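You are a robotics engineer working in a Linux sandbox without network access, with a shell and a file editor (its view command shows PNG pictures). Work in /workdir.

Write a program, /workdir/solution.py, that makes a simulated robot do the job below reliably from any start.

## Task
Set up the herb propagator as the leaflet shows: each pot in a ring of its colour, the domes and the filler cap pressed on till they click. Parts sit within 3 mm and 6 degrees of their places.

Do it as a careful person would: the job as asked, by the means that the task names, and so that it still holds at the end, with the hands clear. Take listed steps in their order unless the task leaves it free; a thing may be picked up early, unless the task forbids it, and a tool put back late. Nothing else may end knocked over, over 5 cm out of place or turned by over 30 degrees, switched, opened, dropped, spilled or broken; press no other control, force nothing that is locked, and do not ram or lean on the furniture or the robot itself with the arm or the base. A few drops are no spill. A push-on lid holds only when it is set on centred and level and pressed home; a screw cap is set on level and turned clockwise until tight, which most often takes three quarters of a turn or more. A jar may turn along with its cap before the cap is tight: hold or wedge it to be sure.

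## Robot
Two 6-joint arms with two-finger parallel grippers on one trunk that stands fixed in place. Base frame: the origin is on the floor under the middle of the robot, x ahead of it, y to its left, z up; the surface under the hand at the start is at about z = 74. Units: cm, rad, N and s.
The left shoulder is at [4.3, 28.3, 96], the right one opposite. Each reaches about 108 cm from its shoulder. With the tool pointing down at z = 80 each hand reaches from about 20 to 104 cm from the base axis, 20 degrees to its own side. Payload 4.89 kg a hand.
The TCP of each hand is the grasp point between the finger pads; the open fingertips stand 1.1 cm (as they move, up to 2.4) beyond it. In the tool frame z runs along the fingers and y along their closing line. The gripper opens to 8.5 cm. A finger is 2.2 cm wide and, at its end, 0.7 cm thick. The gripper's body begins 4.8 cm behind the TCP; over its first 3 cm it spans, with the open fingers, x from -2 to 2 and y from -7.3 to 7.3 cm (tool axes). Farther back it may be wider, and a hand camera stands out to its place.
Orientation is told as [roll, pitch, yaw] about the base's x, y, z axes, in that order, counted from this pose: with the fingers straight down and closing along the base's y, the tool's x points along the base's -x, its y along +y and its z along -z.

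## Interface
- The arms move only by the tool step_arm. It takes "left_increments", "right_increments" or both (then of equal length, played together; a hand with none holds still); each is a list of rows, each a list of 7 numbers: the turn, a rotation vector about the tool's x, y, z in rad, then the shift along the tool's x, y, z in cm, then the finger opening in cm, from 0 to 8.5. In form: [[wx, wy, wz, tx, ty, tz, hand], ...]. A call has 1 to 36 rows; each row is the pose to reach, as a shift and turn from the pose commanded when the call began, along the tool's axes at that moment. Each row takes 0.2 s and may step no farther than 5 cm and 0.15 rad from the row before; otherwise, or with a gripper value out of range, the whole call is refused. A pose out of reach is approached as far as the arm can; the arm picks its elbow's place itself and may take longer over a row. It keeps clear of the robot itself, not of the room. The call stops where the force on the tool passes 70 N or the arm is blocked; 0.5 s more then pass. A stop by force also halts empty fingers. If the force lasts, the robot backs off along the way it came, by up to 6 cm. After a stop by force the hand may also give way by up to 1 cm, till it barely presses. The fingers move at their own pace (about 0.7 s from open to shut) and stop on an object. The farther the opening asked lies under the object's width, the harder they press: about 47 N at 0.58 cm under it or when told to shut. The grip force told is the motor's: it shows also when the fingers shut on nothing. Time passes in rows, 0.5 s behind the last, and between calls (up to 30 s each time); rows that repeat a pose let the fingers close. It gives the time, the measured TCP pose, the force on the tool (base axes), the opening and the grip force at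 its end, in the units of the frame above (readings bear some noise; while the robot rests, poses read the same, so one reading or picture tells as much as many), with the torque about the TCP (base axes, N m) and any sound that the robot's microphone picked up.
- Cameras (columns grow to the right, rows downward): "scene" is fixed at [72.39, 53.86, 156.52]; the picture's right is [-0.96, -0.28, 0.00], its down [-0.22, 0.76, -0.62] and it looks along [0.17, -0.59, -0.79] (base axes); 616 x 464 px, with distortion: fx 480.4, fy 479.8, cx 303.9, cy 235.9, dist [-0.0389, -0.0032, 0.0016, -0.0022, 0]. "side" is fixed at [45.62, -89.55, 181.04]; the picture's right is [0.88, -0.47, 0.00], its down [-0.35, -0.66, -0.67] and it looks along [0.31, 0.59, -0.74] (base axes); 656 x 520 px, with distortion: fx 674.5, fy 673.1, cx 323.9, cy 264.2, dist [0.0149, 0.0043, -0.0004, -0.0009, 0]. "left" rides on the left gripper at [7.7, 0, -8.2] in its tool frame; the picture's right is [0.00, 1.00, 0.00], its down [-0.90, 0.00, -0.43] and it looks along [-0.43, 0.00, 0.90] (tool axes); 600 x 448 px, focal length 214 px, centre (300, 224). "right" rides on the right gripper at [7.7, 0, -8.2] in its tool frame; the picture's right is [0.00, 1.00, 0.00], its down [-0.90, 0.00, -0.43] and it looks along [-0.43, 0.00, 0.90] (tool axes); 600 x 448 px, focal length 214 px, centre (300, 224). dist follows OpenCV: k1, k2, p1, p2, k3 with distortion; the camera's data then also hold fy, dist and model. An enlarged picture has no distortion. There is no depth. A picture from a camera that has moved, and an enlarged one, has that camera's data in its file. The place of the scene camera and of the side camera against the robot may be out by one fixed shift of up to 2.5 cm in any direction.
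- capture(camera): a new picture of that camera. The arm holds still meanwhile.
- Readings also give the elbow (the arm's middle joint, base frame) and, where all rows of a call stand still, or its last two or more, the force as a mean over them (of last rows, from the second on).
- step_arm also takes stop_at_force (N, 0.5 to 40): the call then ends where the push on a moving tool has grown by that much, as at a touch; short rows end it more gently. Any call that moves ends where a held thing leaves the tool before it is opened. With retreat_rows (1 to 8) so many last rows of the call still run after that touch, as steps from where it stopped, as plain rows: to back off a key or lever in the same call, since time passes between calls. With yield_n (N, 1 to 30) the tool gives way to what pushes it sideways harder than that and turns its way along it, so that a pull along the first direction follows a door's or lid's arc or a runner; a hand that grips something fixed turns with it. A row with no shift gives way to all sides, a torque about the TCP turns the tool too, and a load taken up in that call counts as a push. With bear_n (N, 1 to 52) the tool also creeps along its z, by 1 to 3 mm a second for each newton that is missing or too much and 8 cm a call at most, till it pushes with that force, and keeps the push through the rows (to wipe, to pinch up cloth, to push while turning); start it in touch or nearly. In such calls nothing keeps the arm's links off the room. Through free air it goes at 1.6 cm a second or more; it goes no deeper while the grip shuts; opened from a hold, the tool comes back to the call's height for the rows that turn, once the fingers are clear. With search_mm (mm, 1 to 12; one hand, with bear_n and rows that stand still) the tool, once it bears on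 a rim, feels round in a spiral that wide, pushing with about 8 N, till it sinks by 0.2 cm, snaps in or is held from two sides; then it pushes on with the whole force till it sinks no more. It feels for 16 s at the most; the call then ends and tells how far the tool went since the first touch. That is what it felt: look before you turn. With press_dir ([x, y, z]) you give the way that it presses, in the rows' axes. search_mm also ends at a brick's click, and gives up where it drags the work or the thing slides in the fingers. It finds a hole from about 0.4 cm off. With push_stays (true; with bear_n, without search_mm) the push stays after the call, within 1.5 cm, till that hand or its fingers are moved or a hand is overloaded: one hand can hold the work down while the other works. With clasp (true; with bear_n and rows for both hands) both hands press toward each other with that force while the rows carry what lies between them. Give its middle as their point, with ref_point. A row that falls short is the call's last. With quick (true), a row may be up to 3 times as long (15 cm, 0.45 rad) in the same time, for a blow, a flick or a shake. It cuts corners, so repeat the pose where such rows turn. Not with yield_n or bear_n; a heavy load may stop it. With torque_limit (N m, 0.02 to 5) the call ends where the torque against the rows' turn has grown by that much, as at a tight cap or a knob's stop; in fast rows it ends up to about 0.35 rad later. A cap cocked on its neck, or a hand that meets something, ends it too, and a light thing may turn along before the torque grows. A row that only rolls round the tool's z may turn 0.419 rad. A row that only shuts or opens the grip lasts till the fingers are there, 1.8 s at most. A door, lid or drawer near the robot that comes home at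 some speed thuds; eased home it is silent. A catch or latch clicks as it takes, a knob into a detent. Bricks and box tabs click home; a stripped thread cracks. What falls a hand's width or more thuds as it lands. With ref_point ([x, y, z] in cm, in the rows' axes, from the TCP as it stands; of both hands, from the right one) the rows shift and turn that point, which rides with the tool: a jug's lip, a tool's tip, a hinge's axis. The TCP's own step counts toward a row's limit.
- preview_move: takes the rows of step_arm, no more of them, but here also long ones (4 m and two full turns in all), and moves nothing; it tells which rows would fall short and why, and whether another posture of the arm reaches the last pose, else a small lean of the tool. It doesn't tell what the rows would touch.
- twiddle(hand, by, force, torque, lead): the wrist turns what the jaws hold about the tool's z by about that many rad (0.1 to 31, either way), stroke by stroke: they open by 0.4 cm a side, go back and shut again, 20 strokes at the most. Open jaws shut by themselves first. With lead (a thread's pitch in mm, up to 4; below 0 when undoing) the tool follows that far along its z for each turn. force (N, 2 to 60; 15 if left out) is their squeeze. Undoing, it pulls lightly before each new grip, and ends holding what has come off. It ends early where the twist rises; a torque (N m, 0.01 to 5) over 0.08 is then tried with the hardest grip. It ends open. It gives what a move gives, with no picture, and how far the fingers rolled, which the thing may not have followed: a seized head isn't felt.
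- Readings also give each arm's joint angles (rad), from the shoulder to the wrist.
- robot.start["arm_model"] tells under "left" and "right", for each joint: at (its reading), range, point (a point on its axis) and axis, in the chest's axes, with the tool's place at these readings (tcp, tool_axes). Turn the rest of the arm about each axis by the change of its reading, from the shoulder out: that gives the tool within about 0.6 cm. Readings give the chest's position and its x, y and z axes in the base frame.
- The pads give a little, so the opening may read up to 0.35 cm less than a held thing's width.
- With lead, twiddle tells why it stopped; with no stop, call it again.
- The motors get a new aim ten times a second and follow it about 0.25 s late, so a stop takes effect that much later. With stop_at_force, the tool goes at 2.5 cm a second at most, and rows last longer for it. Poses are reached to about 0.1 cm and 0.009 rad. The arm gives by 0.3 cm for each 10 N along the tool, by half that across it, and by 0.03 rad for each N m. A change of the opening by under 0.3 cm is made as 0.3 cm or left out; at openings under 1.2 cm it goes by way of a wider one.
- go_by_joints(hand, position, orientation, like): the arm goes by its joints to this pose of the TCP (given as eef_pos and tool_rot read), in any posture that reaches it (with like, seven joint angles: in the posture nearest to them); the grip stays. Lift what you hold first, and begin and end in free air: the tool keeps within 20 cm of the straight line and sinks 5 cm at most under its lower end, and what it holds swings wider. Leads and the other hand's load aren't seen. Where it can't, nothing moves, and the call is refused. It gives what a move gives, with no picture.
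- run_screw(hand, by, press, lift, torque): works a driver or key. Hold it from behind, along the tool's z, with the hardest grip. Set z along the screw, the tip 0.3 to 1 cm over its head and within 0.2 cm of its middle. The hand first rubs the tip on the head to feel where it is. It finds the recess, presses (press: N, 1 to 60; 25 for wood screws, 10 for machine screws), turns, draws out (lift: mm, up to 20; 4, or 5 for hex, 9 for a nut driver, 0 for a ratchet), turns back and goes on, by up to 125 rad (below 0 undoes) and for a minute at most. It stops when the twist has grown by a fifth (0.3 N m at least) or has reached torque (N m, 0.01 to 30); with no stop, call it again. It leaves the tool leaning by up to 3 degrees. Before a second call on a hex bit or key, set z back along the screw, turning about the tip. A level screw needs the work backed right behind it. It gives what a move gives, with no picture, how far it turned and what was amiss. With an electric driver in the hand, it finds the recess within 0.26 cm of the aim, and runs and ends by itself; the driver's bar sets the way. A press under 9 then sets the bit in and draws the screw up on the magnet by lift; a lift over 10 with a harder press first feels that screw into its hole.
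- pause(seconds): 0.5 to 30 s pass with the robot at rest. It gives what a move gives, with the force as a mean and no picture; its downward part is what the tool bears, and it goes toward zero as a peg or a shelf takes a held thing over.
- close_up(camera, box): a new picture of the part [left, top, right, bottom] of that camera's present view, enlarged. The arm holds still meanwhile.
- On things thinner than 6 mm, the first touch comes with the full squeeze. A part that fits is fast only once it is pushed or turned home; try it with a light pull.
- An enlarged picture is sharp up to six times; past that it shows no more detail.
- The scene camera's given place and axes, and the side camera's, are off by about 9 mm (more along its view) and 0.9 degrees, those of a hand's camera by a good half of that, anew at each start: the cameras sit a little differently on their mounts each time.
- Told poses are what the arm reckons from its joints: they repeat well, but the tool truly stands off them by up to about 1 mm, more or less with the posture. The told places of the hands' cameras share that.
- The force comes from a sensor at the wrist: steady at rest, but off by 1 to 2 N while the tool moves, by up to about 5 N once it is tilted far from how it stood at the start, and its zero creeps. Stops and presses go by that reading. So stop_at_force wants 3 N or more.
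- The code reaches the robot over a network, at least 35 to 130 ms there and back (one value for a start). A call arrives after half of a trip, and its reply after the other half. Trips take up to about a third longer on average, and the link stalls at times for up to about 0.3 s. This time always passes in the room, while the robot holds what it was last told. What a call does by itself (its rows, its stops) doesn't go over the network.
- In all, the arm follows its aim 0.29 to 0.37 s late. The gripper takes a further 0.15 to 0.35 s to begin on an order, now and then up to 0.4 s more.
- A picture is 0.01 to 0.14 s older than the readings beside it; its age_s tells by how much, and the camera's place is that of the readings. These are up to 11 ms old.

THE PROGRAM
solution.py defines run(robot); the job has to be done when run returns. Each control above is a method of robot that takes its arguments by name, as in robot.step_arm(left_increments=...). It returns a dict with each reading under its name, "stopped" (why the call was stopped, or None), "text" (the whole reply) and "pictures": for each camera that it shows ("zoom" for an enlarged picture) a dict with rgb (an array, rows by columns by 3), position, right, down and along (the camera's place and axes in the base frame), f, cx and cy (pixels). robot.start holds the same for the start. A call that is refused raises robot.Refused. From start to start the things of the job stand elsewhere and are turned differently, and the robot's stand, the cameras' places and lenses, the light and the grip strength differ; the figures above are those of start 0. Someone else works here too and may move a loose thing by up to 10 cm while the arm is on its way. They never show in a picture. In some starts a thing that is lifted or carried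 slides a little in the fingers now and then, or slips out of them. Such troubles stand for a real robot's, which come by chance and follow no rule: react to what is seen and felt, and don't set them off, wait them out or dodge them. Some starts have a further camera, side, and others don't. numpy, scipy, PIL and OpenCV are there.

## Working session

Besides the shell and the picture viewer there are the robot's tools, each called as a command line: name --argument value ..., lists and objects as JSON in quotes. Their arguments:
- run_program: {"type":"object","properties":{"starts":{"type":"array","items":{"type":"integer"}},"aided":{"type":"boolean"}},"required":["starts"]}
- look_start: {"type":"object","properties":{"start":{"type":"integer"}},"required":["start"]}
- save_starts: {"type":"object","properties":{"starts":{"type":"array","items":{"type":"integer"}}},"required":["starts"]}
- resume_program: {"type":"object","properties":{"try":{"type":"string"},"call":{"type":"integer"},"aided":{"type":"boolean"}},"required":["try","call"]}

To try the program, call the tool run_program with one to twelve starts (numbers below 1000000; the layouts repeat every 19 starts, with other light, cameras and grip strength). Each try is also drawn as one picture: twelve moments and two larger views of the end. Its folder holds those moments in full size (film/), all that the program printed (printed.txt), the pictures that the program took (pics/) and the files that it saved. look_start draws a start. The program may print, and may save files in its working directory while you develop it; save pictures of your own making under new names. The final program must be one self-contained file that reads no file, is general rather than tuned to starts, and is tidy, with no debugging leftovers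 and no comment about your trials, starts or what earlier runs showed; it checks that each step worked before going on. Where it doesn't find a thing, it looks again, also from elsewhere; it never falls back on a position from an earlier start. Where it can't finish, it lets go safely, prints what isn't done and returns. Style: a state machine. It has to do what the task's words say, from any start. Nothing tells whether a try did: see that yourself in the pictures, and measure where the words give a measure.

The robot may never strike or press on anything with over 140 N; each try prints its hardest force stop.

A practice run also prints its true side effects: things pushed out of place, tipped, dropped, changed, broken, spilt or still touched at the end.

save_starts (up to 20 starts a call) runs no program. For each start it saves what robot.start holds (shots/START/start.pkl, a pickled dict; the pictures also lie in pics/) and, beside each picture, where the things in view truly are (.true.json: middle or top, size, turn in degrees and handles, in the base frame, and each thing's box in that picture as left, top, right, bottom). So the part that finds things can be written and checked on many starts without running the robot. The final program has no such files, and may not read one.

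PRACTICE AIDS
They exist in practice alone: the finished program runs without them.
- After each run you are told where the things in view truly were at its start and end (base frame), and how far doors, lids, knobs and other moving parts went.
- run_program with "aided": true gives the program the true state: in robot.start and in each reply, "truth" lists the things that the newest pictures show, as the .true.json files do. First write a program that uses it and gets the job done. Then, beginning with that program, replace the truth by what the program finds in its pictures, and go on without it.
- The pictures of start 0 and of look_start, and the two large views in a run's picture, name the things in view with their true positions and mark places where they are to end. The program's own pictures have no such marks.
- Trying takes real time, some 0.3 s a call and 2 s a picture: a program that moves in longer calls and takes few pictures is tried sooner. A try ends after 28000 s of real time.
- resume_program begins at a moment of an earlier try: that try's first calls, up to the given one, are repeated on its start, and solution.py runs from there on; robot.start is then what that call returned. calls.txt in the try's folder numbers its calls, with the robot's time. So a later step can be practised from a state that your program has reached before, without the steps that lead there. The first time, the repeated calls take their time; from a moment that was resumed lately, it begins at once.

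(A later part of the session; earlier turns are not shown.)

```bash
cd /workdir && cat src/dev.py build.sh lg.sh lq.sh spin.py tr.py; ls runs | tail -30
```

```text
# ================================================================ dev only
import pickle as _pk, time as _t, traceback as _tb, json as _js
np.set_printoptions(precision=2, suppress=True, linewidth=200)
def tool_angles(axes): return Rotation.from_matrix(axes @ TOOL_DOWN).as_euler("xyz")
_LOG = open("log.txt", "w")
def _log(*a):
    print(*a, file=_LOG); _LOG.flush()
_D = dict(call=0, pic=0, fits=[], truth=None, t0=_t.time(), time=0.0, quiet=False)

class _Robot:
    def __init__(s, r): s.r, s.start, s.Refused = r, r.start, r.Refused
    def __getattr__(s, name):
        f = getattr(s.r, name)
        def g(**kw):
            o = f(**kw); _D["call"] += 1; _D["time"] = o.get("time", _D["time"])
            if "truth" in o and o["truth"]: _D["truth"] = o["truth"]
            for k, p in (o.get("pictures") or {}).items(): p["id"] = "p%d" % _D["pic"]; _D["pic"] += 1
            if name == "step_arm":
                h = "left" if "left_increments" in kw else "right"
                extra = [l.replace("hand out of reach, approached as far as the arm can", "OOR").replace("the force on the tool changed by as much as was asked", "touch")[:70] for l in o["text"].split("\n") if not l.startswith(("left_", "right_", "chest", "time", "left joints", "right joints"))]
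                _log("   #%d %.0fs %s %drows" % (_D["call"], o["time"], h[0], len(kw[h + "_increments"])), np.array(o[h + "_eef_pos"]), np.array(o[h + "_tool_rot"]), "F", o[h + "_ft_force"], "gap", o[h + "_finger_gap"], o[h + "_grip_force"], extra or "")
            return o
        return g

_pinit = Picture.__init__
def _pi(s, shot, camera, gap):
    _pinit(s, shot, camera, gap); s.id, s.gap = shot.get("id"), gap
Picture.__init__ = _pi

def _sol(x): return (x.pose.at, x.pose.axes, x.half, x.is_round)
_fit = fit
def fit(model, guess, pictures, slack, reach=0.6, screens=(), frame=None, camera=None, **kw):
    c = pictures[0].camera; m0 = c.mount
    r = _fit(model, guess, pictures, slack, reach, screens, frame, camera, **kw)
    tr = ""
    if _D["truth"]:
        key = model.name.split()[0] if "pot" in model.name else model.name
        mid = r.pose.point([0, 0, {"deck": 1.05, "trough": -1.7, "dome": 2.4, "filler cap": 1.2, "gauge tube": 3.8, "float": 4.95}.get(model.name, 2.7)])
        ts = [t for t in _D["truth"] if key in t["name"]]
        if ts:
            t = min(ts, key=lambda t: np.linalg.norm(mid - t["centre"])); tr = "ERR %s tilt %s" % (mid - t["centre"], t["tilt"]) + (" yaw %s" % t["yaw"] if model in (DECK, TROUGH) else "")
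    if _D.get("state") == "examine" and reach == 1.5: return r
    if r.score > 0.45 or not _D["quiet"]:
        _log("      fit%d %s %s s%.2f" % (len(_D["fits"]), model.name, pictures[-1].id, r.score), r.pose.at, "d", r.pose.at - guess.at, "ax(deg)", np.degrees(r.pose.axis[:2]).round(1), "yaw %.2f" % np.degrees(r.pose.yaw) if model in (DECK, TROUGH) else "%s/%s" % (r.matched.astype(int), r.seen.astype(int)), tr, ("mount %s" % (c.mount.at - CAMERA_MOUNT.at)) if camera else "")
        _D["fits"].append(dict(model=model.name, guess=(guess.at, guess.axes), pics=[(p.id, p.gap) for p in pictures], slack=slack, reach=reach, screens=[_sol(x) for x in screens], frame=frame, cal=camera is not None, mount=(m0.at, m0.axes), gain=c.gain, pose=(r.pose.at, r.pose.axes), score=r.score, truth=_D["truth"], kw=kw, state=_D.get("state"), quiet=_D["quiet"]))
    return r

_np = Job.note_parts
def _note(s, *a, **k):
    _D["quiet"] = True; r = _np(s, *a, **k); _D["quiet"] = False
    if r: _log("      loose:", "; ".join("%s %s" % (p.model.name, p.pose.at.round(1)) for p in s.loose))
    return r
Job.note_parts = _note

_DROP = float("DROPS"); _rng = None; _dropped = set()
_carry = Job.carry
def carry(s):
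    global _rng
    if _rng is None: _rng = np.random.default_rng(int(1000 * abs(s.base.at[0] + s.base.at[1])) % 100000)
    if s.seat not in _dropped and _rng.random() < _DROP * (0.3 if s.seat.model is DECK else 2 if "pot" in s.seat.model.name else 1):
        a = s.arm; m = s.seat.model; goal = s.seat_tool(); p = a.pose
        at = p.at + (goal.at - p.at) * [1, 1, 0] * _rng.uniform(0, 1) ** 2 * 0.8
        tilt = turn(np.r_[_rng.normal(size=2), 0] * 0.35 * (m is not DECK))
        if (tilt @ p.axes)[2, 2] > -0.6: tilt = np.eye(3)
        s.travel(Pose(at + (7.5 + 2 * (m in (TUBE, FLOAT, CAP))) * UP, tilt @ p.axes)); a.grip(m.width + 1.5); _log("      FORCED DROP", m.name); _D["drops"] = _D.get("drops", 0) + 1
        _dropped.add(s.seat); return s.lost
    _dropped.add(s.seat)
    return _carry(s)
Job.carry = carry

_MOVE = float("MOVES"); _moved = set(); _mr = None
_pick = Job.pick
def pick(s):
    global _mr
    if _mr is None: _mr = np.random.default_rng(int(1000 * abs(s.base.at[0] - s.base.at[1])) % 100000)
    key = sum(x.done for x in s.seats)
    if _MOVE and key not in _moved and _mr.random() < _MOVE * (2 if key == 0 else 1):
        c = [p for p in s.loose if any(x.model is p.model for x in s.present_step)]
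        c.sort(key=lambda p: min(flat_distance(p.middle, a.base) for a in s.arms))
        for _ in range(40 if c else 0):
            p = c[0]; d = turn(_mr.uniform(0, 6.3) * UP)[:, 0] * _mr.uniform(2, 10); q = p.pose.shifted(d)
            if min(x.distance(q.point(p.model.surface(1.))).min() for x in s.obstacles(p)) > 1 and q.at[0] > 64:
                p.pose = q; _log("      FAKE MOVE", p.model.name, d); _D["moves"] = _D.get("moves", 0) + 1; break
    _moved.add(key)
    return _pick(s)
Job.pick = pick

def _run(s):
    state = s.find_deck; seq = []
    while state:
        _log("== %s call %d t %.0f real %.0f" % (state.__name__, _D["call"], _D["time"], _t.time() - _D["t0"]), s.seat and (s.seat.model.name, s.seat.where, s.seat.tries))
        if state.__name__ == "approach": _log("      grip", s.grip.arm.side, "cost %.2f" % s.grip.cost, "pick", tool_angles((s.part.pose @ s.grip.tool).axes), "put", tool_angles((s.base @ s.seat.target @ s.grip.spin @ s.grip.tool).axes), s.part.pose.at, "lean %.0f" % np.degrees(s.part.pose.lean), "HANDOVER" * bool(s.grip.next_grip))
        if state.__name__ == "examine": _log("      clues", [(m.name, p.round(1).tolist()) for m, p in s.clues])
        seq.append(state.__name__); _D["state"] = state.__name__
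        state = state()
    print(" ".join("%s:%d" % (n, seq.count(n)) for n in dict.fromkeys(seq) if n not in ("find_deck", "find_trough", "calibrate_other", "finish", "choose", "pick", "release", "check_deck")), "drops", _D.get("drops", 0), "moves", _D.get("moves", 0), "sim %.0f real %.0f calls %d" % (_D["time"], _t.time() - _D["t0"], _D["call"]))
Job.run = _run

_main = run
def run(robot):
    try: _main(_Robot(robot))
    except Exception: _log(_tb.format_exc()); print(_tb.format_exc()[-700:])
    _pk.dump(_D["fits"], open("fits.pkl", "wb"))
#!/bin/sh
# build.sh [dev [drop probability]]
cd /workdir; cat src/a_vision.py src/b_arm.py src/c_job.py > solution.py
[ "$1" = dev ] && sed "s/DROPS/${2:-0}/; s/MOVES/${3:-0}/" src/dev.py >> solution.py
python -m py_compile solution.py; wc -l solution.py
#!/bin/bash
# lg.sh 9_0 [fromcall tocall] : compact log; without calls, the state sequence
d=$(printf "runs/%03d_start%s" ${1%_*} ${1#*_})
if [ -z "$2" ]; then grep "^==\|FORCED\|FAKE" $d/log.txt | awk '{s=$2; if(s=="approach"){gsub(/[(),\047]/,"");printf "\n%s %s/%s: ",$4,$9,$(NF-2)} else if(s!="choose"&&s!="pick"&&s!="release") printf "%s ",substr(s,1,4)}' | awk '{k=$0; sub(/^[0-9]+ /,"",k); if(k==p){n++} else {if(n)print "   (x"n" more)"; n=0; print; p=k}}' | grep -v "gras carr alig inse chec \(pres chec \)\?$" | cut -c1-150; echo; exit; fi
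awk -v a=$2 -v b=$3 '/^==/{on=($4>=a&&$4<=b)} on' $d/log.txt | grep -v "^== choose\|^== pick" | sed -E 's/ +/ /g; s/\[ /[/g; s/ \]/]/g; s/ real [0-9]+//; s/ax\(deg\)/ax/; s/stopped in row/stop/; s/ \((left|right) hand\)//; s/; the commanded.*//; s/-0\.( |\])/0\1/g' | cut -c1-${4:-190}
#!/bin/bash
# like lg.sh, but without the moves of looking states and with only the best of repeated fits
./lg.sh $1 $2 $3 ${4:-170} | awk '/^==/{e=($2~/examine|hunt|search|inspect/); n=0} e&&/^ #/&&!/stop/{next} /^== examine/{x=1;print;next} /^==/{x=0} x&&/^ fit/&&!/ deck /{if(n++>0)next} /^ loose/{next} {print}'
exec(open('/workdir/off.py').read())
for r in sys.argv[1:]:
    last=[]; out=[]; lastT=None
    for k,f in enumerate(fits(r)):
        T=f['truth']
        if T is None or T==lastT: continue
        lastT=T; ch=[]; n=0
        for t in T:
            if not t['name'].endswith('pot') or not 77.4<t['centre'][2]<78.5: continue
            n+=1; p=next((p for p in last if np.hypot(*(np.array(p['centre'][:2])-t['centre'][:2]))<1.5),None)
            if p: ch.append(abs((t['yaw']-p['yaw']+180)%360-180)); last.remove(p)
            last.append(t)
        if f['state']=='check' and f['model']!='deck': out.append(f['model'][0].upper() if 'pot' not in f['model'] else 'p')
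        if ch and max(ch)>2: out.append('[%d %s n%d:%d]'%(k,f['state'][:3],sum(c>2 for c in ch),max(ch)))
    print(r,' '.join(out))
# tr.py run [substring]: changes in the truth over a run
exec(open('/workdir/off.py').read())
r=sys.argv[1]; key=sys.argv[2] if len(sys.argv)>2 else ''; last={}; lastT=None
for k,f in enumerate(fits(r)):
    T=f['truth']
    if T is None or T==lastT: continue
    lastT=T
    for t in T:
        if key not in t['name']: continue
        c=np.r_[t['centre'],t['tilt']/15]; L=last.setdefault(t['name'],[])
        if L and min(np.abs(c-p).max() for p in L)<.26: continue
        if k>15: print(k,f['pics'][-1][0],f['state'],f['model'],'|',t['name'],t['centre'],'tilt',t['tilt'])
        L.append(c)
018_start10
018_start4
018_start7
018_start9
019_start2
019_start3
019_start5
019_start8
020_start5
021_start5
022_start21
022_start25
022_start30
022_start31
022_start32
022_start33
022_start34
022_start35
022_start36
022_start37
023_start32
024_start32
025_start32
026_start32
027_start40
027_start41
027_start42
027_start43
027_start44
027_start45
```

```bash
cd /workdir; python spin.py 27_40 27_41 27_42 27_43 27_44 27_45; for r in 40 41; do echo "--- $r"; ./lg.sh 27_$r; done
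```

```text
27_40 
27_41 
27_42 [1280 hun n6:106] [1281 hun n4:30] [1283 exa n6:167] [1292 app n3:71] [1598 che n1:19]
27_43 
27_44 
27_45 [87 hun n2:46] [225 che n1:73]
--- 40
find find 
19 deck/the: gras carr alig inse chec cali 
48 filler/in: gras carr alig inse chec pres chec sear 
81 yellow/yellow: gras carr DROP lost hunt exam 
135 yellow/yellow: gras carr DROP lost hunt exam 
173 yellow/yellow: gras hand carr alig inse chec 
213 purple/purple: gras carr alig inse chec MOVE 
228 dome/orange: 
230 dome/orange: give 
234 dome/orange: gras carr DROP lost hunt exam 
258 dome/orange: gras carr alig inse chec pres chec sear hunt exam 
340 dome/yellow: gras carr alig inse chec pres chec sear hunt exam 
421 dome/orange: gras carr alig inse chec pres chec sear hunt exam 
502 dome/purple: gras carr alig inse chec pres chec sear hunt exam 
584 dome/yellow: gras carr alig inse chec pres chec sear hunt exam hunt exam hunt exam exam exam 
812 float/gauge: gras carr alig inse chec insp fini 

--- 41
find find 
19 deck/the: gras carr alig inse chec cali MOVE 
48 filler/in: give exam 
59 filler/in: gras carr alig inse chec pres chec sear 
93 orange/orange: gras carr DROP lost hunt exam exam 
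121 orange/orange: gras hand carr alig inse chec 
144 orange/orange: gras carr DROP lost hunt exam 
169 purple/purple: gras carr alig inse chec MOVE 
184 orange/orange: give exam sear hunt exam exam 
254 yellow/yellow: gras carr alig inse chec sear hunt exam 
331 purple/purple: gras carr DROP lost hunt exam 
353 purple/purple: gras hand carr alig inse carr alig inse carr lost hunt exam 
397 purple/purple: gras hand carr alig inse carr alig inse carr alig inse carr put_ insp exam 
447 purple/purple: gras carr alig inse carr alig inse carr alig inse carr alig inse put_ insp exam 
492 purple/purple: gras carr alig inse lost hunt exam 
516 purple/purple: gras carr alig inse carr alig inse lost hunt exam 
   (x1 more)
578 purple/purple: gras carr alig inse lost hunt exam 
605 purple/purple: gras hand carr alig inse carr alig inse carr alig inse carr put_ insp exam 
655 purple/purple: gras carr alig inse carr alig inse carr alig put_ insp exam 
695 yellow/yellow: gras carr alig inse chec nudg exam nudg exam nudg exam nudg exam nudg exam nudg exam 
815 dome/yellow: gras carr alig inse chec insp exam sear 
892 float/gauge: gras carr alig inse chec insp fini 
```

```bash
cd /workdir && cat src/a_vision.py | sed -n 1,330p
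```

```text
"""Set up the herb propagator in the leaflet's order.

Deck into the trough, filler cap, six pots, six domes, gauge tube, float. The hand cameras
are calibrated on the deck's rings, and every part is found by fitting its outlines to
pictures: where it stands, how it sits in the fingers, and where it has ended up.
Units are cm, rad and N.
"""
import re
from dataclasses import dataclass, field
from functools import lru_cache
from itertools import product

import cv2
import numpy as np
from scipy import ndimage
from scipy.spatial.transform import Rotation

UP = np.array([0.0, 0.0, 1.0])
TOOL_DOWN = np.diag([-1.0, 1.0, -1.0])
TABLE_ABOUT = 74.0
TRAY_HEIGHT = 0.4


# ---------------------------------------------------------------- geometry

def unit(vector):
    return vector / np.linalg.norm(vector, axis=-1, keepdims=True)


def flat_distance(a, b):
    return np.linalg.norm((a - b)[..., :2], axis=-1)


def wrap(angle):
    return (angle + np.pi) % (2 * np.pi) - np.pi


def ramp(value, zero, one):
    return np.clip((value - zero) / (one - zero), 0, 1)


def turn(vector):
    return Rotation.from_rotvec(vector).as_matrix()


def turn_vector(matrix):
    return Rotation.from_matrix(matrix).as_rotvec()


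def tool_axes(roll_pitch_yaw):
    return Rotation.from_euler("xyz", roll_pitch_yaw).as_matrix() @ TOOL_DOWN


def tilted_axes(about_x, about_y, spin):
    return turn([about_x, about_y, 0]) @ turn(spin * UP) @ TOOL_DOWN


def axes_along(axis):
    """Axes with the given z and a level y."""
    level = np.cross(UP, axis)
    level = unit(level) if np.linalg.norm(level) > 1e-6 else np.array([0.0, 1.0, 0.0])
    return np.column_stack([np.cross(level, axis), level, axis])


@dataclass
class Pose:
    at: np.ndarray
    axes: np.ndarray = field(default_factory=lambda: np.eye(3))

    def __matmul__(self, other):
        return Pose(self.point(other.at), self.axes @ other.axes)

    def point(self, local):
        return np.asarray(local, float) @ self.axes.T + self.at

    def local(self, point):
        return (point - self.at) @ self.axes

    def inverse(self):
        return Pose(-self.at @ self.axes, self.axes.T)

    def shifted(self, shift):
        return Pose(self.at + shift, self.axes)

    @property
    def axis(self):
        return self.axes[:, 2]

    @property
    def lean(self):
        return np.arccos(np.clip(self.axes[2, 2], -1, 1))

    @property
    def yaw(self):
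        return np.arctan2(self.axes[1, 0], self.axes[0, 0])


def place(x, y, z, yaw=0.0):
    return Pose(np.array([x, y, z], float), turn(yaw * UP))


@dataclass
class Solid:
    """A box, or a cylinder along its z, about the middle of its pose."""
    pose: Pose
    half: np.ndarray
    is_round: bool = False

    def placed(self, pose):
        return Solid(pose @ self.pose, self.half, self.is_round)

    @property
    def top(self):
        return self.pose.at[2] + np.abs(self.pose.axes[2]) @ self.half

    def distance(self, points):
        p = self.pose.local(points)
        if self.is_round:
            over = np.stack([np.hypot(p[..., 0], p[..., 1]), np.abs(p[..., 2])], -1) - self.half[1:]
        else:
            over = np.abs(p) - self.half
        return np.linalg.norm(np.maximum(over, 0), axis=-1) + np.minimum(over.max(-1), 0)

    def crossed(self, eye, points, margin=0.0, beyond=False):
        """Which sight lines pass through the solid before (or also beyond) their points."""
        start, way, half = self.pose.local(eye), (points - eye) @ self.pose.axes + 1e-9, self.half + margin
        low, high = (-half - start) / way, (half - start) / way
        near, far = np.minimum(low, high).max(1), np.maximum(low, high).min(1)
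        if self.is_round:
            square = (way[:, :2] ** 2).sum(1)
            middle = -(way[:, :2] @ start[:2]) / square
            spread = np.sqrt(np.maximum(middle ** 2 - (start[:2] @ start[:2] - half[0] ** 2) / square, 0))
            near, far = np.maximum(near, middle - spread), np.minimum(far, middle + spread)
        return (near < far) & (far > 0) & (beyond | (near < 1))

    def surface(self, spacing):
        """Points on the edges and faces."""
        counts = np.ceil(2 * self.half / spacing).astype(int) + 1
        if self.is_round:
            heights = np.linspace(-self.half[2], self.half[2], counts[2])
            points = lathe(*[(self.half[0], z) for z in heights], count=max(6, 3 * counts[0]))
        else:
            grid = np.stack(np.meshgrid(*[np.linspace(-1, 1, n) for n in counts]), -1).reshape(-1, 3)
            points = grid[np.abs(grid).max(1) == 1] * self.half
        return self.pose.point(points)


def cylinder(radius, low, high, x=0.0, y=0.0):
    return Solid(place(x, y, (low + high) / 2), np.array([radius, radius, (high - low) / 2]), True)


def block(length, width, low, high, x=0.0, y=0.0):
    return Solid(place(x, y, (low + high) / 2), np.array([length, width, high - low]) / 2)


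def lathe(*profile, x=0.0, y=0.0, count=72):
    angle = np.arange(count) * 2 * np.pi / count
    return np.vstack([np.column_stack([x + r * np.cos(angle), y + r * np.sin(angle), np.full(count, z)])
                      for r, z in profile])


def rounded_plate(length, width, radius, *heights):
    corner = lathe(*[(radius, z) for z in heights], count=26)
    return corner + np.sign(corner) * [length / 2 - radius, width / 2 - radius, 0]


# ---------------------------------------------------------------- the hand

CAMERA_SLANT = np.arcsin(0.43)
CAMERA_MOUNT = Pose(np.array([7.683, 0.0, -8.155]),
                    turn([0, -CAMERA_SLANT, 0]) @ np.array([[0.0, -1, 0], [1, 0, 0], [0, 0, 1]]))
PAD_HALF_WIDTH = 1.1


def fingertip(gap):
    """How far the fingertips stand beyond the TCP; they swing on a four-bar link."""
    return np.sqrt(5.75 ** 2 - (gap / 2 - 0.57) ** 2) - 3.3


def finger_solids(gap):
    """The fingers, their links and the palm in the tool frame."""
    half, tip = gap / 2, fingertip(gap)
    elbow = (5.9 + 0.15 * half, -6.5 - 0.6 * half)
    links = [((half + 0.38, tip), (half + 0.38, tip - 3.8), 0.36, PAD_HALF_WIDTH),
             ((half + 0.7, tip - 0.9), (half + 0.95, tip - 3.8), 0.4, 0.8),
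             ((half + 0.1, tip - 4.45), (half + 3.1, tip - 5.15), 0.65, 1.35),
             ((1.2, -8.2), (half + 0.8, tip - 3.95), 0.65, 1.95),
             ((half + 2.3, tip - 4.9), elbow, 0.6, 1.3),
             ((3.0, -8.35), elbow, 0.7, 1.3)]
    solids = [block(3.2, 4.8, -8.0, -4.8), block(6.6, 7.6, -14.0, -6.8)]
    for start, end, thick, wide in links:
        for side in (1, -1):
            a, b = np.array([0, side * start[0], start[1]]), np.array([0, side * end[0], end[1]])
            along = unit(b - a)
            axes = np.column_stack([[1, 0, 0], along, np.cross([1, 0, 0], along)])
            solids.append(Solid(Pose((a + b) / 2, axes), np.array([wide, np.linalg.norm(b - a) / 2, thick])))
    return solids


# ---------------------------------------------------------------- the parts

NEAR, FAR = -1, 1
ALL_ROUND, ABOVE, HIGH, LOW = (-1, 1), (0, 1), (0.3, 1), (-1, 0.3)


@dataclass
class Outline:
    """The convex outline of some points, with the colours on its two sides.

    It counts only where it lies clear of the solids in apart, only while the sine of the camera's
    elevation over the part is within facing, and with side set only on its half near to or far
    from the camera. worth is how much it speaks against the part when it doesn't show.
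    """
    points: np.ndarray
    inside: str
    outside: str = None
    apart: tuple = ()
    facing: tuple = ALL_ROUND
    side: int = 0
    count: int = 48
    worth: float = 1.0


@dataclass
class Marks:
    """What gives a part away in a top view: (colour, weight, x, y) at one height, blurred."""
    height: float
    blur: float
    points: list
    yaws: tuple = (0.0,)


def ring_of(colour, weight, radius):
    return [(colour, weight / 8, x, y) for x, y, _ in lathe((radius, 0), count=8)]


def spot(colour, height, radius):
    return Marks(height, 0.25, ring_of(colour, 1, 0.6 * radius) + ring_of(colour, -1, 1.5 * radius + 0.9))


@dataclass(eq=False)
class Model:
    """A kind of part, with its z along its axis.

    band is the stretch of the axis that the pads may hold, width the part's width there and
    squeeze how much narrower the fingers are told to go; a fallen part is taken by its waist.
    In its place it reaches down by depth into what takes it; it is lowered till it touches or
    is only shy above home.
    """
    name: str
    outlines: list
    solids: list
    marks: Marks
    band: tuple = (0.0, 0.0)
    width: float = 0.0
    squeeze: float = 1.0
    depth: float = 0.0
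    waist: float = None
    grip_x: float = 0.0
    clicks: bool = False
    shy: float = -0.8

    @property
    def points(self):
        return self.surface(3.0)

    @property
    def colour(self):
        return self.outlines[0].inside

    @property
    def height(self):
        return self.points[:, 2].max()

    @property
    def edges(self):
        return np.vstack([outline.points for outline in self.outlines])

    def surface(self, spacing):
        return np.vstack([solid.surface(spacing) for solid in self.solids])

    def placed(self, pose):
        return [solid.placed(pose) for solid in self.solids]

    def middle(self, pose):
        return pose.point([0, 0, self.height / 2])


RINGS = [(colour, x, y) for colour, x in (("orange", -10.4), ("yellow", -2.8), ("purple", 4.8)) for y in (3.6, -3.6)]
FILL, LEVEL = (11.8, -3.6), (11.8, 3.6)
DECK_THICKNESS = 0.4
LEDGE_HEIGHT = 3.8


def trough_model():
    """The trough's frame is that of the deck on its ledges."""
    outline = Outline(rounded_plate(29.1, 15.1, 0.8, 0.1 - LEDGE_HEIGHT, 0.3), "green", count=200)
    walls = [block(29.2, 0.3, -LEDGE_HEIGHT, 0.4, y=y) for y in (7.45, -7.45)]
    walls += [block(0.3, 15.2, -LEDGE_HEIGHT, 0.4, x=x) for x in (14.45, -14.45)]
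    marks = [("green", weight / 26, x, y) for weight, margin in ((1, -1.5), (-1, 2.5))
             for x, y, _ in rounded_plate(29.2 + 2 * margin, 15.2 + 2 * margin, 5.0, 0)]
    return Model("trough", [outline], walls, Marks(-1.5, 1.0, marks, np.radians(np.arange(-180, 0, 4))))


def deck_model():
    knob = cylinder(1.0, 0, 2.5, x=1.0)
    outlines = [Outline(lathe((2.9, 0), x=x, y=y), colour, "pale", (knob,), ABOVE) for colour, x, y in RINGS]
    outlines += [Outline(lathe((radius, 0), x=x, y=y), "darker", "pale", (), ABOVE, NEAR, 24)
                 for radius, (x, y) in ((1.3, FILL), (0.9, LEVEL))]
    outlines.append(Outline(rounded_plate(28.4, 14.4, 0.5, 0.0), "lighter", None, (), ABOVE, FAR, 120))
    marks = [(colour, 2.5, x, y) for colour, x, y in RINGS]
    marks += [("pale", 0.2, x, y) for x, y in ((-6.6, 0), (1, 0), (8.6, 0), (12, 0), (9.2, 5.5), (9.2, -5.5))]
    return Model("deck", outlines, [block(28.4, 14.4, -DECK_THICKNESS, 0), knob],
                 Marks(0, 2.3, marks, np.radians(np.arange(-180, 180, 4))), (0.45, 2.4), 2.0, depth=0.8, grip_x=1.0)


def pot_model(colour):
    body, collar, neck = cylinder(1.9, 0, 3.0), cylinder(2.4, 3.0, 4.8), cylinder(2.1, 4.8, 5.4)
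    outlines = [Outline(lathe((1.55, 0.0), (2.1, 3.0)), colour, apart=(collar,)),
                Outline(lathe((2.4, 3.0), (2.39, 4.76)), colour, apart=(body, neck), worth=0.5),
                Outline(lathe((2.15, 5.0), (2.0, 5.4)), colour, apart=(collar,)),
                Outline(lathe((1.9, 5.39)), "soil", colour, (), ABOVE, NEAR),
                Outline(lathe((1.9, 5.26)), "soil", colour, (), ABOVE, FAR)]
    marks = Marks(5.2, 0.25, ring_of(colour, 1.2, 2.15) + ring_of("soil", 1, 1.3) + ring_of(colour, -0.5, 4.0))
    return Model(colour + " pot", outlines, [body, collar, neck, cylinder(1.5, 5.4, 6.6)], marks, (3.25, 4.8), 4.8, 0.3, 3.0, 3.9)


def dome_model():
    wall, top, knob = cylinder(2.4, 0.3, 3.0), cylinder(1.8, 3.0, 4.2), cylinder(0.62, 4.2, 4.8)
    rim = lathe((2.39, 0.0), (2.39, 0.27))
```

```bash
cd /workdir && python tr.py 27_41 pot | head -60; ./lq.sh 27_41 144 200 | head -90
```

```text
18 p12 align trough | pot deck [69.8, -3.9, 95.8] tilt 0
20 p14 check_deck deck | pot deck [82.8, -3.3, 78.8] tilt 0
68 p45 hunt orange pot | orange basil pot [89.7, -42.0, 77.1] tilt 180
68 p45 hunt orange pot | orange basil pot [91.0, -33.2, 77.1] tilt 0
95 p55 hand_over orange pot | orange basil pot [67.7, -3.1, 92.4] tilt 91
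96 p56 align deck | orange basil pot [86.0, 7.3, 82.3] tilt 2
98 p58 check deck | orange basil pot [85.8, 7.4, 77.5] tilt 0
104 p63 hunt deck | orange basil pot [79.1, -9.3, 79.5] tilt 110
120 p75 align deck | purple chive pot [86.8, -7.9, 82.4] tilt 0
122 p77 check deck | purple chive pot [86.8, -7.9, 77.5] tilt 0
154 p113 align deck | yellow parsley pot [86.5, -0.2, 82.7] tilt 0
156 p115 check deck | yellow parsley pot [86.3, -0.4, 77.5] tilt 0
169 p152 hunt yellow pot | purple chive pot [108.8, -50.3, 76.2] tilt 75
180 p159 hand_over purple pot | purple chive pot [68.1, -2.7, 91.7] tilt 65
181 p160 align deck | purple chive pot [79.6, -8.1, 84.3] tilt 3
185 p164 hunt deck | purple chive pot [76.0, 3.1, 80.2] tilt 90
200 p176 hand_over purple pot | purple chive pot [67.9, 2.0, 90.9] tilt 47
213 p179 align deck | purple chive pot [79.6, -8.4, 84.3] tilt 4
217 p183 inspect deck | purple chive pot [67.8, -0.3, 76.7] tilt 0
241 p200 inspect deck | purple chive pot [80.1, -1.1, 79.5] tilt 105
259 p211 hunt deck | purple chive pot [66.8, 2.0, 76.2] tilt 75
277 p226 hunt deck | orange basil pot [79.2, -9.3, 79.5] tilt 114
277 p226 hunt deck | purple chive pot [79.3, -0.3, 79.4] tilt 57
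296 p242 hunt deck | purple chive pot [79.3, 7.6, 79.5] tilt 105
312 p255 hunt deck | purple chive pot [75.5, 4.4, 80.2] tilt 90
327 p267 hand_over purple pot | purple chive pot [68.2, -2.1, 91.0] tilt 48
354 p274 inspect deck | purple chive pot [67.5, 0.0, 76.7] tilt 0
374 p287 align deck | purple chive pot [79.5, -8.6, 84.6] tilt 5
386 p289 inspect deck | purple chive pot [65.7, -3.3, 76.2] tilt 75
402 p298 align deck | yellow parsley pot [79.3, -0.8, 82.5] tilt 0
404 p300 check deck | yellow parsley pot [79.2, -0.9, 77.5] tilt 0
== approach call 144 t 279 ('orange pot', 'in the front orange ring', 0)
 grip right cost 1.30 pick [0 0.2 -1.48] put [0 0.2 -0.82] [91.33 -33.51 74.34] lean 0 
 #145 282s l 3rows [85.17 6.78 88.5] [0.01 0.41 -2.4] F [-0.4, -1.9, -0.2] gap 6.09 0.1 
 #146 285s l 14rows [53.94 47.93 105.13] [0. 0. -1.67] F [0.1, -0.2, 0.5] gap 6.09 0.1 
 #147 288s r 11rows [91.35 -33.9 85.19] [0 0.19 -1.49] F [0.0, 0.0, 0.2] gap 6.09 0.0 
 fit100 purple pot p60 s0.83 [91.38 -24.9 74.34] d [0.13 0.1 0.] ax [0. 0.] [0 33 0 15 33]/[0 48 0 15 33] ERR [0.08 0. -0.06] tilt 0 
 fit101 dome p60 s0.83 [83.79 -24.92 74.34] d [0.04 0.08 0.] ax [0. 0] [47 0 0]/[48 17 0] ERR [0.09 -0.02 -0.06] tilt 0 
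 fit102 orange pot p61 s0.92 [91.1 -33.21 74.45] d [-0.22 0.29 0.1] ax [0. 0.] [0 37 0 18 30]/[0 37 0 18 30] ERR [0.1 -0.01 0.05] tilt 0 
== grasp call 149 t 288 ('orange pot', 'in the front orange ring', 0)
 #150 292s r 14rows [91.12 -33.64 80.] [0.01 0.2 -1.48] F [0.3, 0.2, 0.0] gap 6.09 0.1 
 fit103 orange pot p62 s0.91 [91.1 -33.2 74.44] d [0 0.01 -0.01] ax [0 0.] [0 25 0 19 29]/[0 25 0 19 29] ERR [0.1 0 0.04] tilt 0 
 #152 294s r 1rows [91.12 -33.64 80.01] [0.01 0.2 -1.48] F [0.3, 0.5, 0.4] gap 4.76 16.9 
== carry call 152 t 294 ('orange pot', 'in the front orange ring', 1)
 #153 296s r 5rows [91.14 -33.63 88.59] [0. 0.21 -1.48] F [0.0, 0.3, -0.8] gap 4.76 17.1 
 #154 298s r 7rows [85.94 -16.42 87.5] [-0.29 0.14 -1.53] F [-0.1, -0.1, -0.4] gap 4.76 17.3 
 #155 299s r 1rows [85.94 -16.43 87.5] [-0.29 0.14 -1.53] F [0.4, -0.2, 0.0] gap 6.37 0.0 
 FORCED DROP orange pot
== lost call 155 t 299 ('orange pot', 'in the front orange ring', 1)
 #156 301s r 3rows [85.92 -16.46 90.41] [-0.29 0.14 -1.53] F [-0.3, 0.1, -0.1] gap 6.37 0.1 ['right OOR: row 3 (row 3: joint 3 at its end (1 is at the shoulder); sh']
== hunt call 156 t 301 ('orange pot', 'in the front orange ring', 1)
 fit104 deck p63 s0.89 [82.87 -3.29 77.73] d [0.17 -0.04 -0.12] ax [-0.1 0.1] yaw -86.67 ERR [0.07 -0.09 -0.02] tilt 0 yaw -87.0 
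 fit105 purple pot p67 s0.92 [91.42 -24.95 74.34] d [0.04 -0.05 0.] ax [0 0.] [8 43 0 42 54]/[8 52 0 42 54] ERR [0.12 -0.05 -0.06] tilt 0 
 fit106 dome p67 s0.89 [83.79 -24.94 74.34] d [0 -0.01 0.] ax [0. 0] [48 0 0]/[48 0 0] ERR [0.09 -0.04 -0.06] tilt 0 
 fit107 dome p67 s0.86 [76.2 -24.94 74.34] d [0.02 0.04 0.] ax [0 0] [48 5 0]/[48 20 0] ERR [0.1 -0.04 -0.06] tilt 0 
 fit108 dome p67 s0.23 [80.89 -32.81 74.45] d [0.1 0.9 0] ax [-0.1 11.7] [0 12 0]/[0 12 0] ERR [0.18 0.38 0.] tilt 0 
== examine call 162 t 304 ('orange pot', 'in the front orange ring', 1)
 clues [('orange pot', [77.8, -11.2, 76.5]), ('orange pot', [77.8, -11.2, 76.5])]
 fit109 deck p71 s0.83 [82.85 -3.27 77.81] d [-0.02 0.02 -0.04] ax [0 0.1] yaw -86.64 ERR [0.05 -0.07 0.06] tilt 0 yaw -87.0 
 fit110 orange pot p70 s0.89 [78.28 -11.67 80.41] d [0.01 0 0] ax [18.7 50.6] [70 54 39 0 0]/[78 57 40 0 0] ERR [0.06 0.01 0.] tilt 110 
== approach call 169 t 314 ('purple pot', 'in the back purple ring', 0)
 grip right cost 1.27 pick [0. 0.2 -1.66] put [0. 0.2 2.68] [91.38 -24.9 74.34] lean 0 
 #170 326s r 13rows [91.32 -25.32 85.27] [0 0.19 -1.66] F [-0.2, 0.3, 0.1] gap 6.12 0.0 
 fit118 purple pot p73 s0.92 [91.38 -24.89 74.46] d [0. 0.01 0.12] ax [0 0.] [0 35 0 19 29]/[0 35 0 19 29] ERR [0.08 0.01 0.06] tilt 0 
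== grasp call 172 t 326 ('purple pot', 'in the back purple ring', 0)
 #173 330s r 14rows [91.36 -25.36 80.06] [0. 0.2 -1.65] F [-0.2, -0.2, 0.2] gap 6.12 0.0 
 fit119 purple pot p74 s0.91 [91.35 -24.88 74.48] d [-0.03 0.01 0.02] ax [0 0.] [0 24 0 19 29]/[0 24 0 19 29] ERR [0.05 0.02 0.08] tilt 0 
 #175 332s r 1rows [91.35 -25.36 80.08] [0. 0.2 -1.65] F [-0.5, -0.1, 0.5] gap 4.76 17.3 
== carry call 175 t 332 ('purple pot', 'in the back purple ring', 1)
 #176 333s r 5rows [91.35 -25.36 89.79] [0. 0.2 -1.65] F [0.0, 0.3, -0.6] gap 4.76 16.4 
 #177 341s r 36rows [86.26 -7.6 85.42] [0. 0.2 2.68] F [0.7, -0.4, -0.4] gap 4.76 17.1 
== align call 177 t 341 ('purple pot', 'in the back purple ring', 1)
 fit120 deck p75 s0.95 [82.82 -3.24 77.73] d [-0.03 0.03 -0.11] ax [-0.1 0.] yaw -86.68 ERR [0.01 -0.04 -0.02] tilt 0 yaw -87.0 
 fit121 purple pot p76 s0.86 [86.76 -7.89 79.83] d [0. -0.04 0.03] ax [0.4 -0.2] [0 13 0 19 29]/[0 19 0 19 29] ERR [-0.03 0. 0.13] tilt 0 
== insert call 179 t 341 ('purple pot', 'in the back purple ring', 1)
 #180 345s r 16rows [86.26 -7.56 80.48] [0. 0.21 2.69] F [0.0, -0.4, 1.3] gap 4.76 16.9 ['stop 15: touch
 #181 347s r 1rows [86.26 -7.56 80.48] [0. 0.21 2.69] F [0.6, -0.4, 0.7] gap 6.16 0.1 
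 #182 348s r 4rows [86.22 -7.55 85.82] [0. 0.21 2.69] F [0.6, -0.9, -0.2] gap 6.16 0.1 
== check call 182 t 348 ('purple pot', 'in the back purple ring', 1)
 fit122 deck p77 s0.95 [82.84 -3.27 77.73] d [0.03 -0.03 -0.11] ax [-0.2 0.1] yaw -86.60 ERR [0.04 0.03 -0.02] tilt 0 yaw -87.0 
 fit123 purple pot p78 s0.83 [86.75 -7.86 74.83] d [0.02 0 0.08] ax [0.1 0] [0 13 0 18 30]/[0 24 0 18 30] ERR [-0.04 0.04 0.03] tilt 0 
 FAKE MOVE orange pot [-9.11 -0.31 0.]
== approach call 184 t 348 ('orange pot', 'in the front orange ring', 1)
 grip right cost 3.03 pick [-0.45 0.98 0.92] put [0 -0.9 0.59] [69.16 -11.98 80.41] lean 110 
 #185 350s r 2rows [86.23 -7.54 86.34] [0. 0.21 2.69] F [0.3, -0.2, -0.4] gap 6.16 0.2 
 #186 355s r 19rows [70.62 -6.79 86.88] [-0.45 0.97 0.93] F [1.4, -2.1, 0.1] gap 6.16 0.1 
 fit124 orange pot p80 s0.00 [69.16 -11.98 80.41] d [0. 0. 0.] ax [18.8 50.6] [0 0 0 0 0]/[33 19 26 0 0] ERR [-9.15 -0.3 0.] tilt 110 
== give_up_grip call 188 t 355 ('orange pot', 'in the front orange ring', 1)
== examine call 188 t 355 ('orange pot', 'in the front orange ring', 1)
 clues [('orange pot', [70.2, -9.1, 79.3])]
 fit125 deck p84 s0.83 [82.88 -3.31 77.82] d [0.03 -0.03 -0.02] ax [-0.1 0.1] yaw -86.57 ERR [0.08 0 0.07] tilt 0 yaw -87.0 
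 fit126 orange pot p83 s0.29 [77.35 -8.66 87.8] d [-0.29 0.13 0.39] ax [-38.2 -10.9] [1 8 21 0 0]/[11 46 49 0 0] ERR [-3.65 0.13 6.35] tilt 110 
== search call 195 t 368 None
```

```bash
cd /workdir && for r in 42 43 44 45; do echo "--- $r"; ./lg.sh 27_$r | cut -c1-260; done; python tr.py 27_40 dome | head -40
```

```text
--- 42
find find 
19 deck/the: gras carr alig inse chec cali 
48 filler/in: gras carr alig inse chec pres chec sear 
71 purple/purple: gras carr DROP lost hunt exam exam exam exam exam exam exam 
117 purple/purple: 
119 purple/purple: gras carr alig inse chec MOVE 
134 purple/purple: give exam 
159 orange/orange: gras carr alig inse chec MOVE 
174 purple/purple: give exam sear hunt exam 
244 yellow/yellow: gras carr DROP lost hunt exam 
266 yellow/yellow: gras hand carr alig inse chec MOVE 
307 purple/purple: give exam nudg lost hunt exam exam nudg lost hunt exam exam 
372 purple/purple: gras carr DROP lost hunt exam exam exam exam nudg lost hunt exam exam exam exam exam exam exam nudg lost hunt exam nudg lost hunt e
682 purple/purple: nudg lost hunt exam exam exam exam exam exam 
734 purple/purple: nudg lost hunt exam exam exam exam exam exam exam nudg lost hunt exam exam exam exam exam exam exam nudg lost hunt exam exam exam e
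896 purple/purple: nudg lost hunt exam exam exam exam exam exam exam nudg lost hunt exam exam exam exam exam exam exam nudg lost hunt exam exam exam e
1196 purple/purple: gras give exam 
1209 purple/purple: nudg lost hunt exam exam exam exam nudg lost hunt exam exam exam exam exam nudg lost hunt exam exam exam exam 
1364 dome/yellow: gras carr DROP lost hunt exam 
1387 dome/yellow: gras carr alig inse carr alig inse put_ insp exam exam exam exam 
1442 yellow/yellow: gras carr alig put_ insp exam 
   (x8 more)
1685 yellow/yellow: gras carr alig inse chec sear hunt exam hunt exam hunt exam exam 
1851 dome/orange: gras carr alig inse chec insp exam 
1877 dome/yellow: gras give exam 
1892 dome/yellow: gras hand carr alig inse chec pres chec nudg exam 
1931 dome/orange: gras hand carr alig inse chec fini 

--- 43
find find MOVE 
19 deck/the: give exam 
29 deck/the: gras carr alig inse chec cali 
58 filler/in: gras carr alig inse chec pres chec sear 
103 purple/purple: gras carr DROP lost hunt exam exam 
133 orange/orange: gras carr DROP lost hunt exam 
171 purple/purple: gras hand carr alig inse chec 
212 orange/orange: gras hand carr alig inse chec MOVE nudg exam 
259 dome/orange: gras carr DROP lost hunt exam exam 
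287 dome/orange: 
289 dome/orange: gras carr alig inse chec pres chec sear hunt exam 
371 dome/yellow: gras carr alig inse chec pres chec sear hunt exam 
451 dome/orange: gras carr alig inse chec insp exam 
479 dome/orange: gras carr alig inse chec pres chec sear 
515 dome/purple: gras carr alig inse chec pres chec MOVE 
536 dome/yellow: give exam sear hunt exam exam hunt hunt nudg exam nudg exam 
857 float/gauge: gras carr alig inse chec insp fini 

--- 44
find find 
19 deck/the: gras carr alig inse chec cali 
48 filler/in: gras carr alig inse chec pres chec sear 
108 purple/purple: gras carr DROP lost hunt exam 
255 dome/purple: gras carr alig inse chec pres chec MOVE 
276 dome/yellow: 
278 dome/yellow: give 
282 dome/yellow: gras carr alig inse chec pres chec MOVE 
305 dome/purple: 
329 gauge/in: gras carr alig inse chec MOVE 
344 float/gauge: 
347 float/gauge: give 
350 float/gauge: gras carr alig inse chec insp fini 

--- 45
find find 
19 deck/the: gras carr alig inse chec cali 
48 filler/in: gras carr alig inse chec pres chec sear 
76 orange/orange: gras carr alig inse chec MOVE 
91 purple/purple: 
93 purple/purple: give 
126 yellow/yellow: gras carr DROP lost hunt exam 
156 yellow/yellow: gras hand carr alig inse chec 
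179 purple/purple: gras carr DROP lost hunt exam 
234 dome/orange: gras carr alig inse chec pres chec MOVE 
254 dome/yellow: 
256 dome/yellow: give 
260 dome/yellow: gras carr alig inse carr alig inse put_ insp exam exam sear hunt exam exam hunt exam exam hunt exam 
480 dome/orange: gras carr alig inse chec pres chec MOVE 
541 dome/purple: 
543 dome/purple: gras carr alig inse chec pres chec MOVE 
564 gauge/in: give exam 
   (x1 more)
602 float/gauge: gras carr alig inse chec insp fini 

139 p109 hunt dome | clear dome [83.7, -15.4, 76.8] tilt 0
154 p116 align deck | clear dome [86.9, 17.0, 84.5] tilt 0
156 p118 check deck | clear dome [87.0, 17.0, 82.1] tilt 0
177 p151 align deck | clear dome [86.7, 9.5, 84.5] tilt 0
179 p153 check deck | clear dome [86.7, 9.5, 82.1] tilt 0
201 p186 align deck | clear dome [79.8, 17.2, 84.3] tilt 0
203 p188 check deck | clear dome [79.7, 17.3, 82.1] tilt 0
226 p221 align deck | clear dome [86.4, 1.9, 84.5] tilt 0
228 p223 check deck | clear dome [86.3, 1.9, 82.1] tilt 0
250 p256 align deck | clear dome [79.5, 9.8, 84.5] tilt 0
252 p258 check deck | clear dome [79.5, 9.8, 82.1] tilt 0
```

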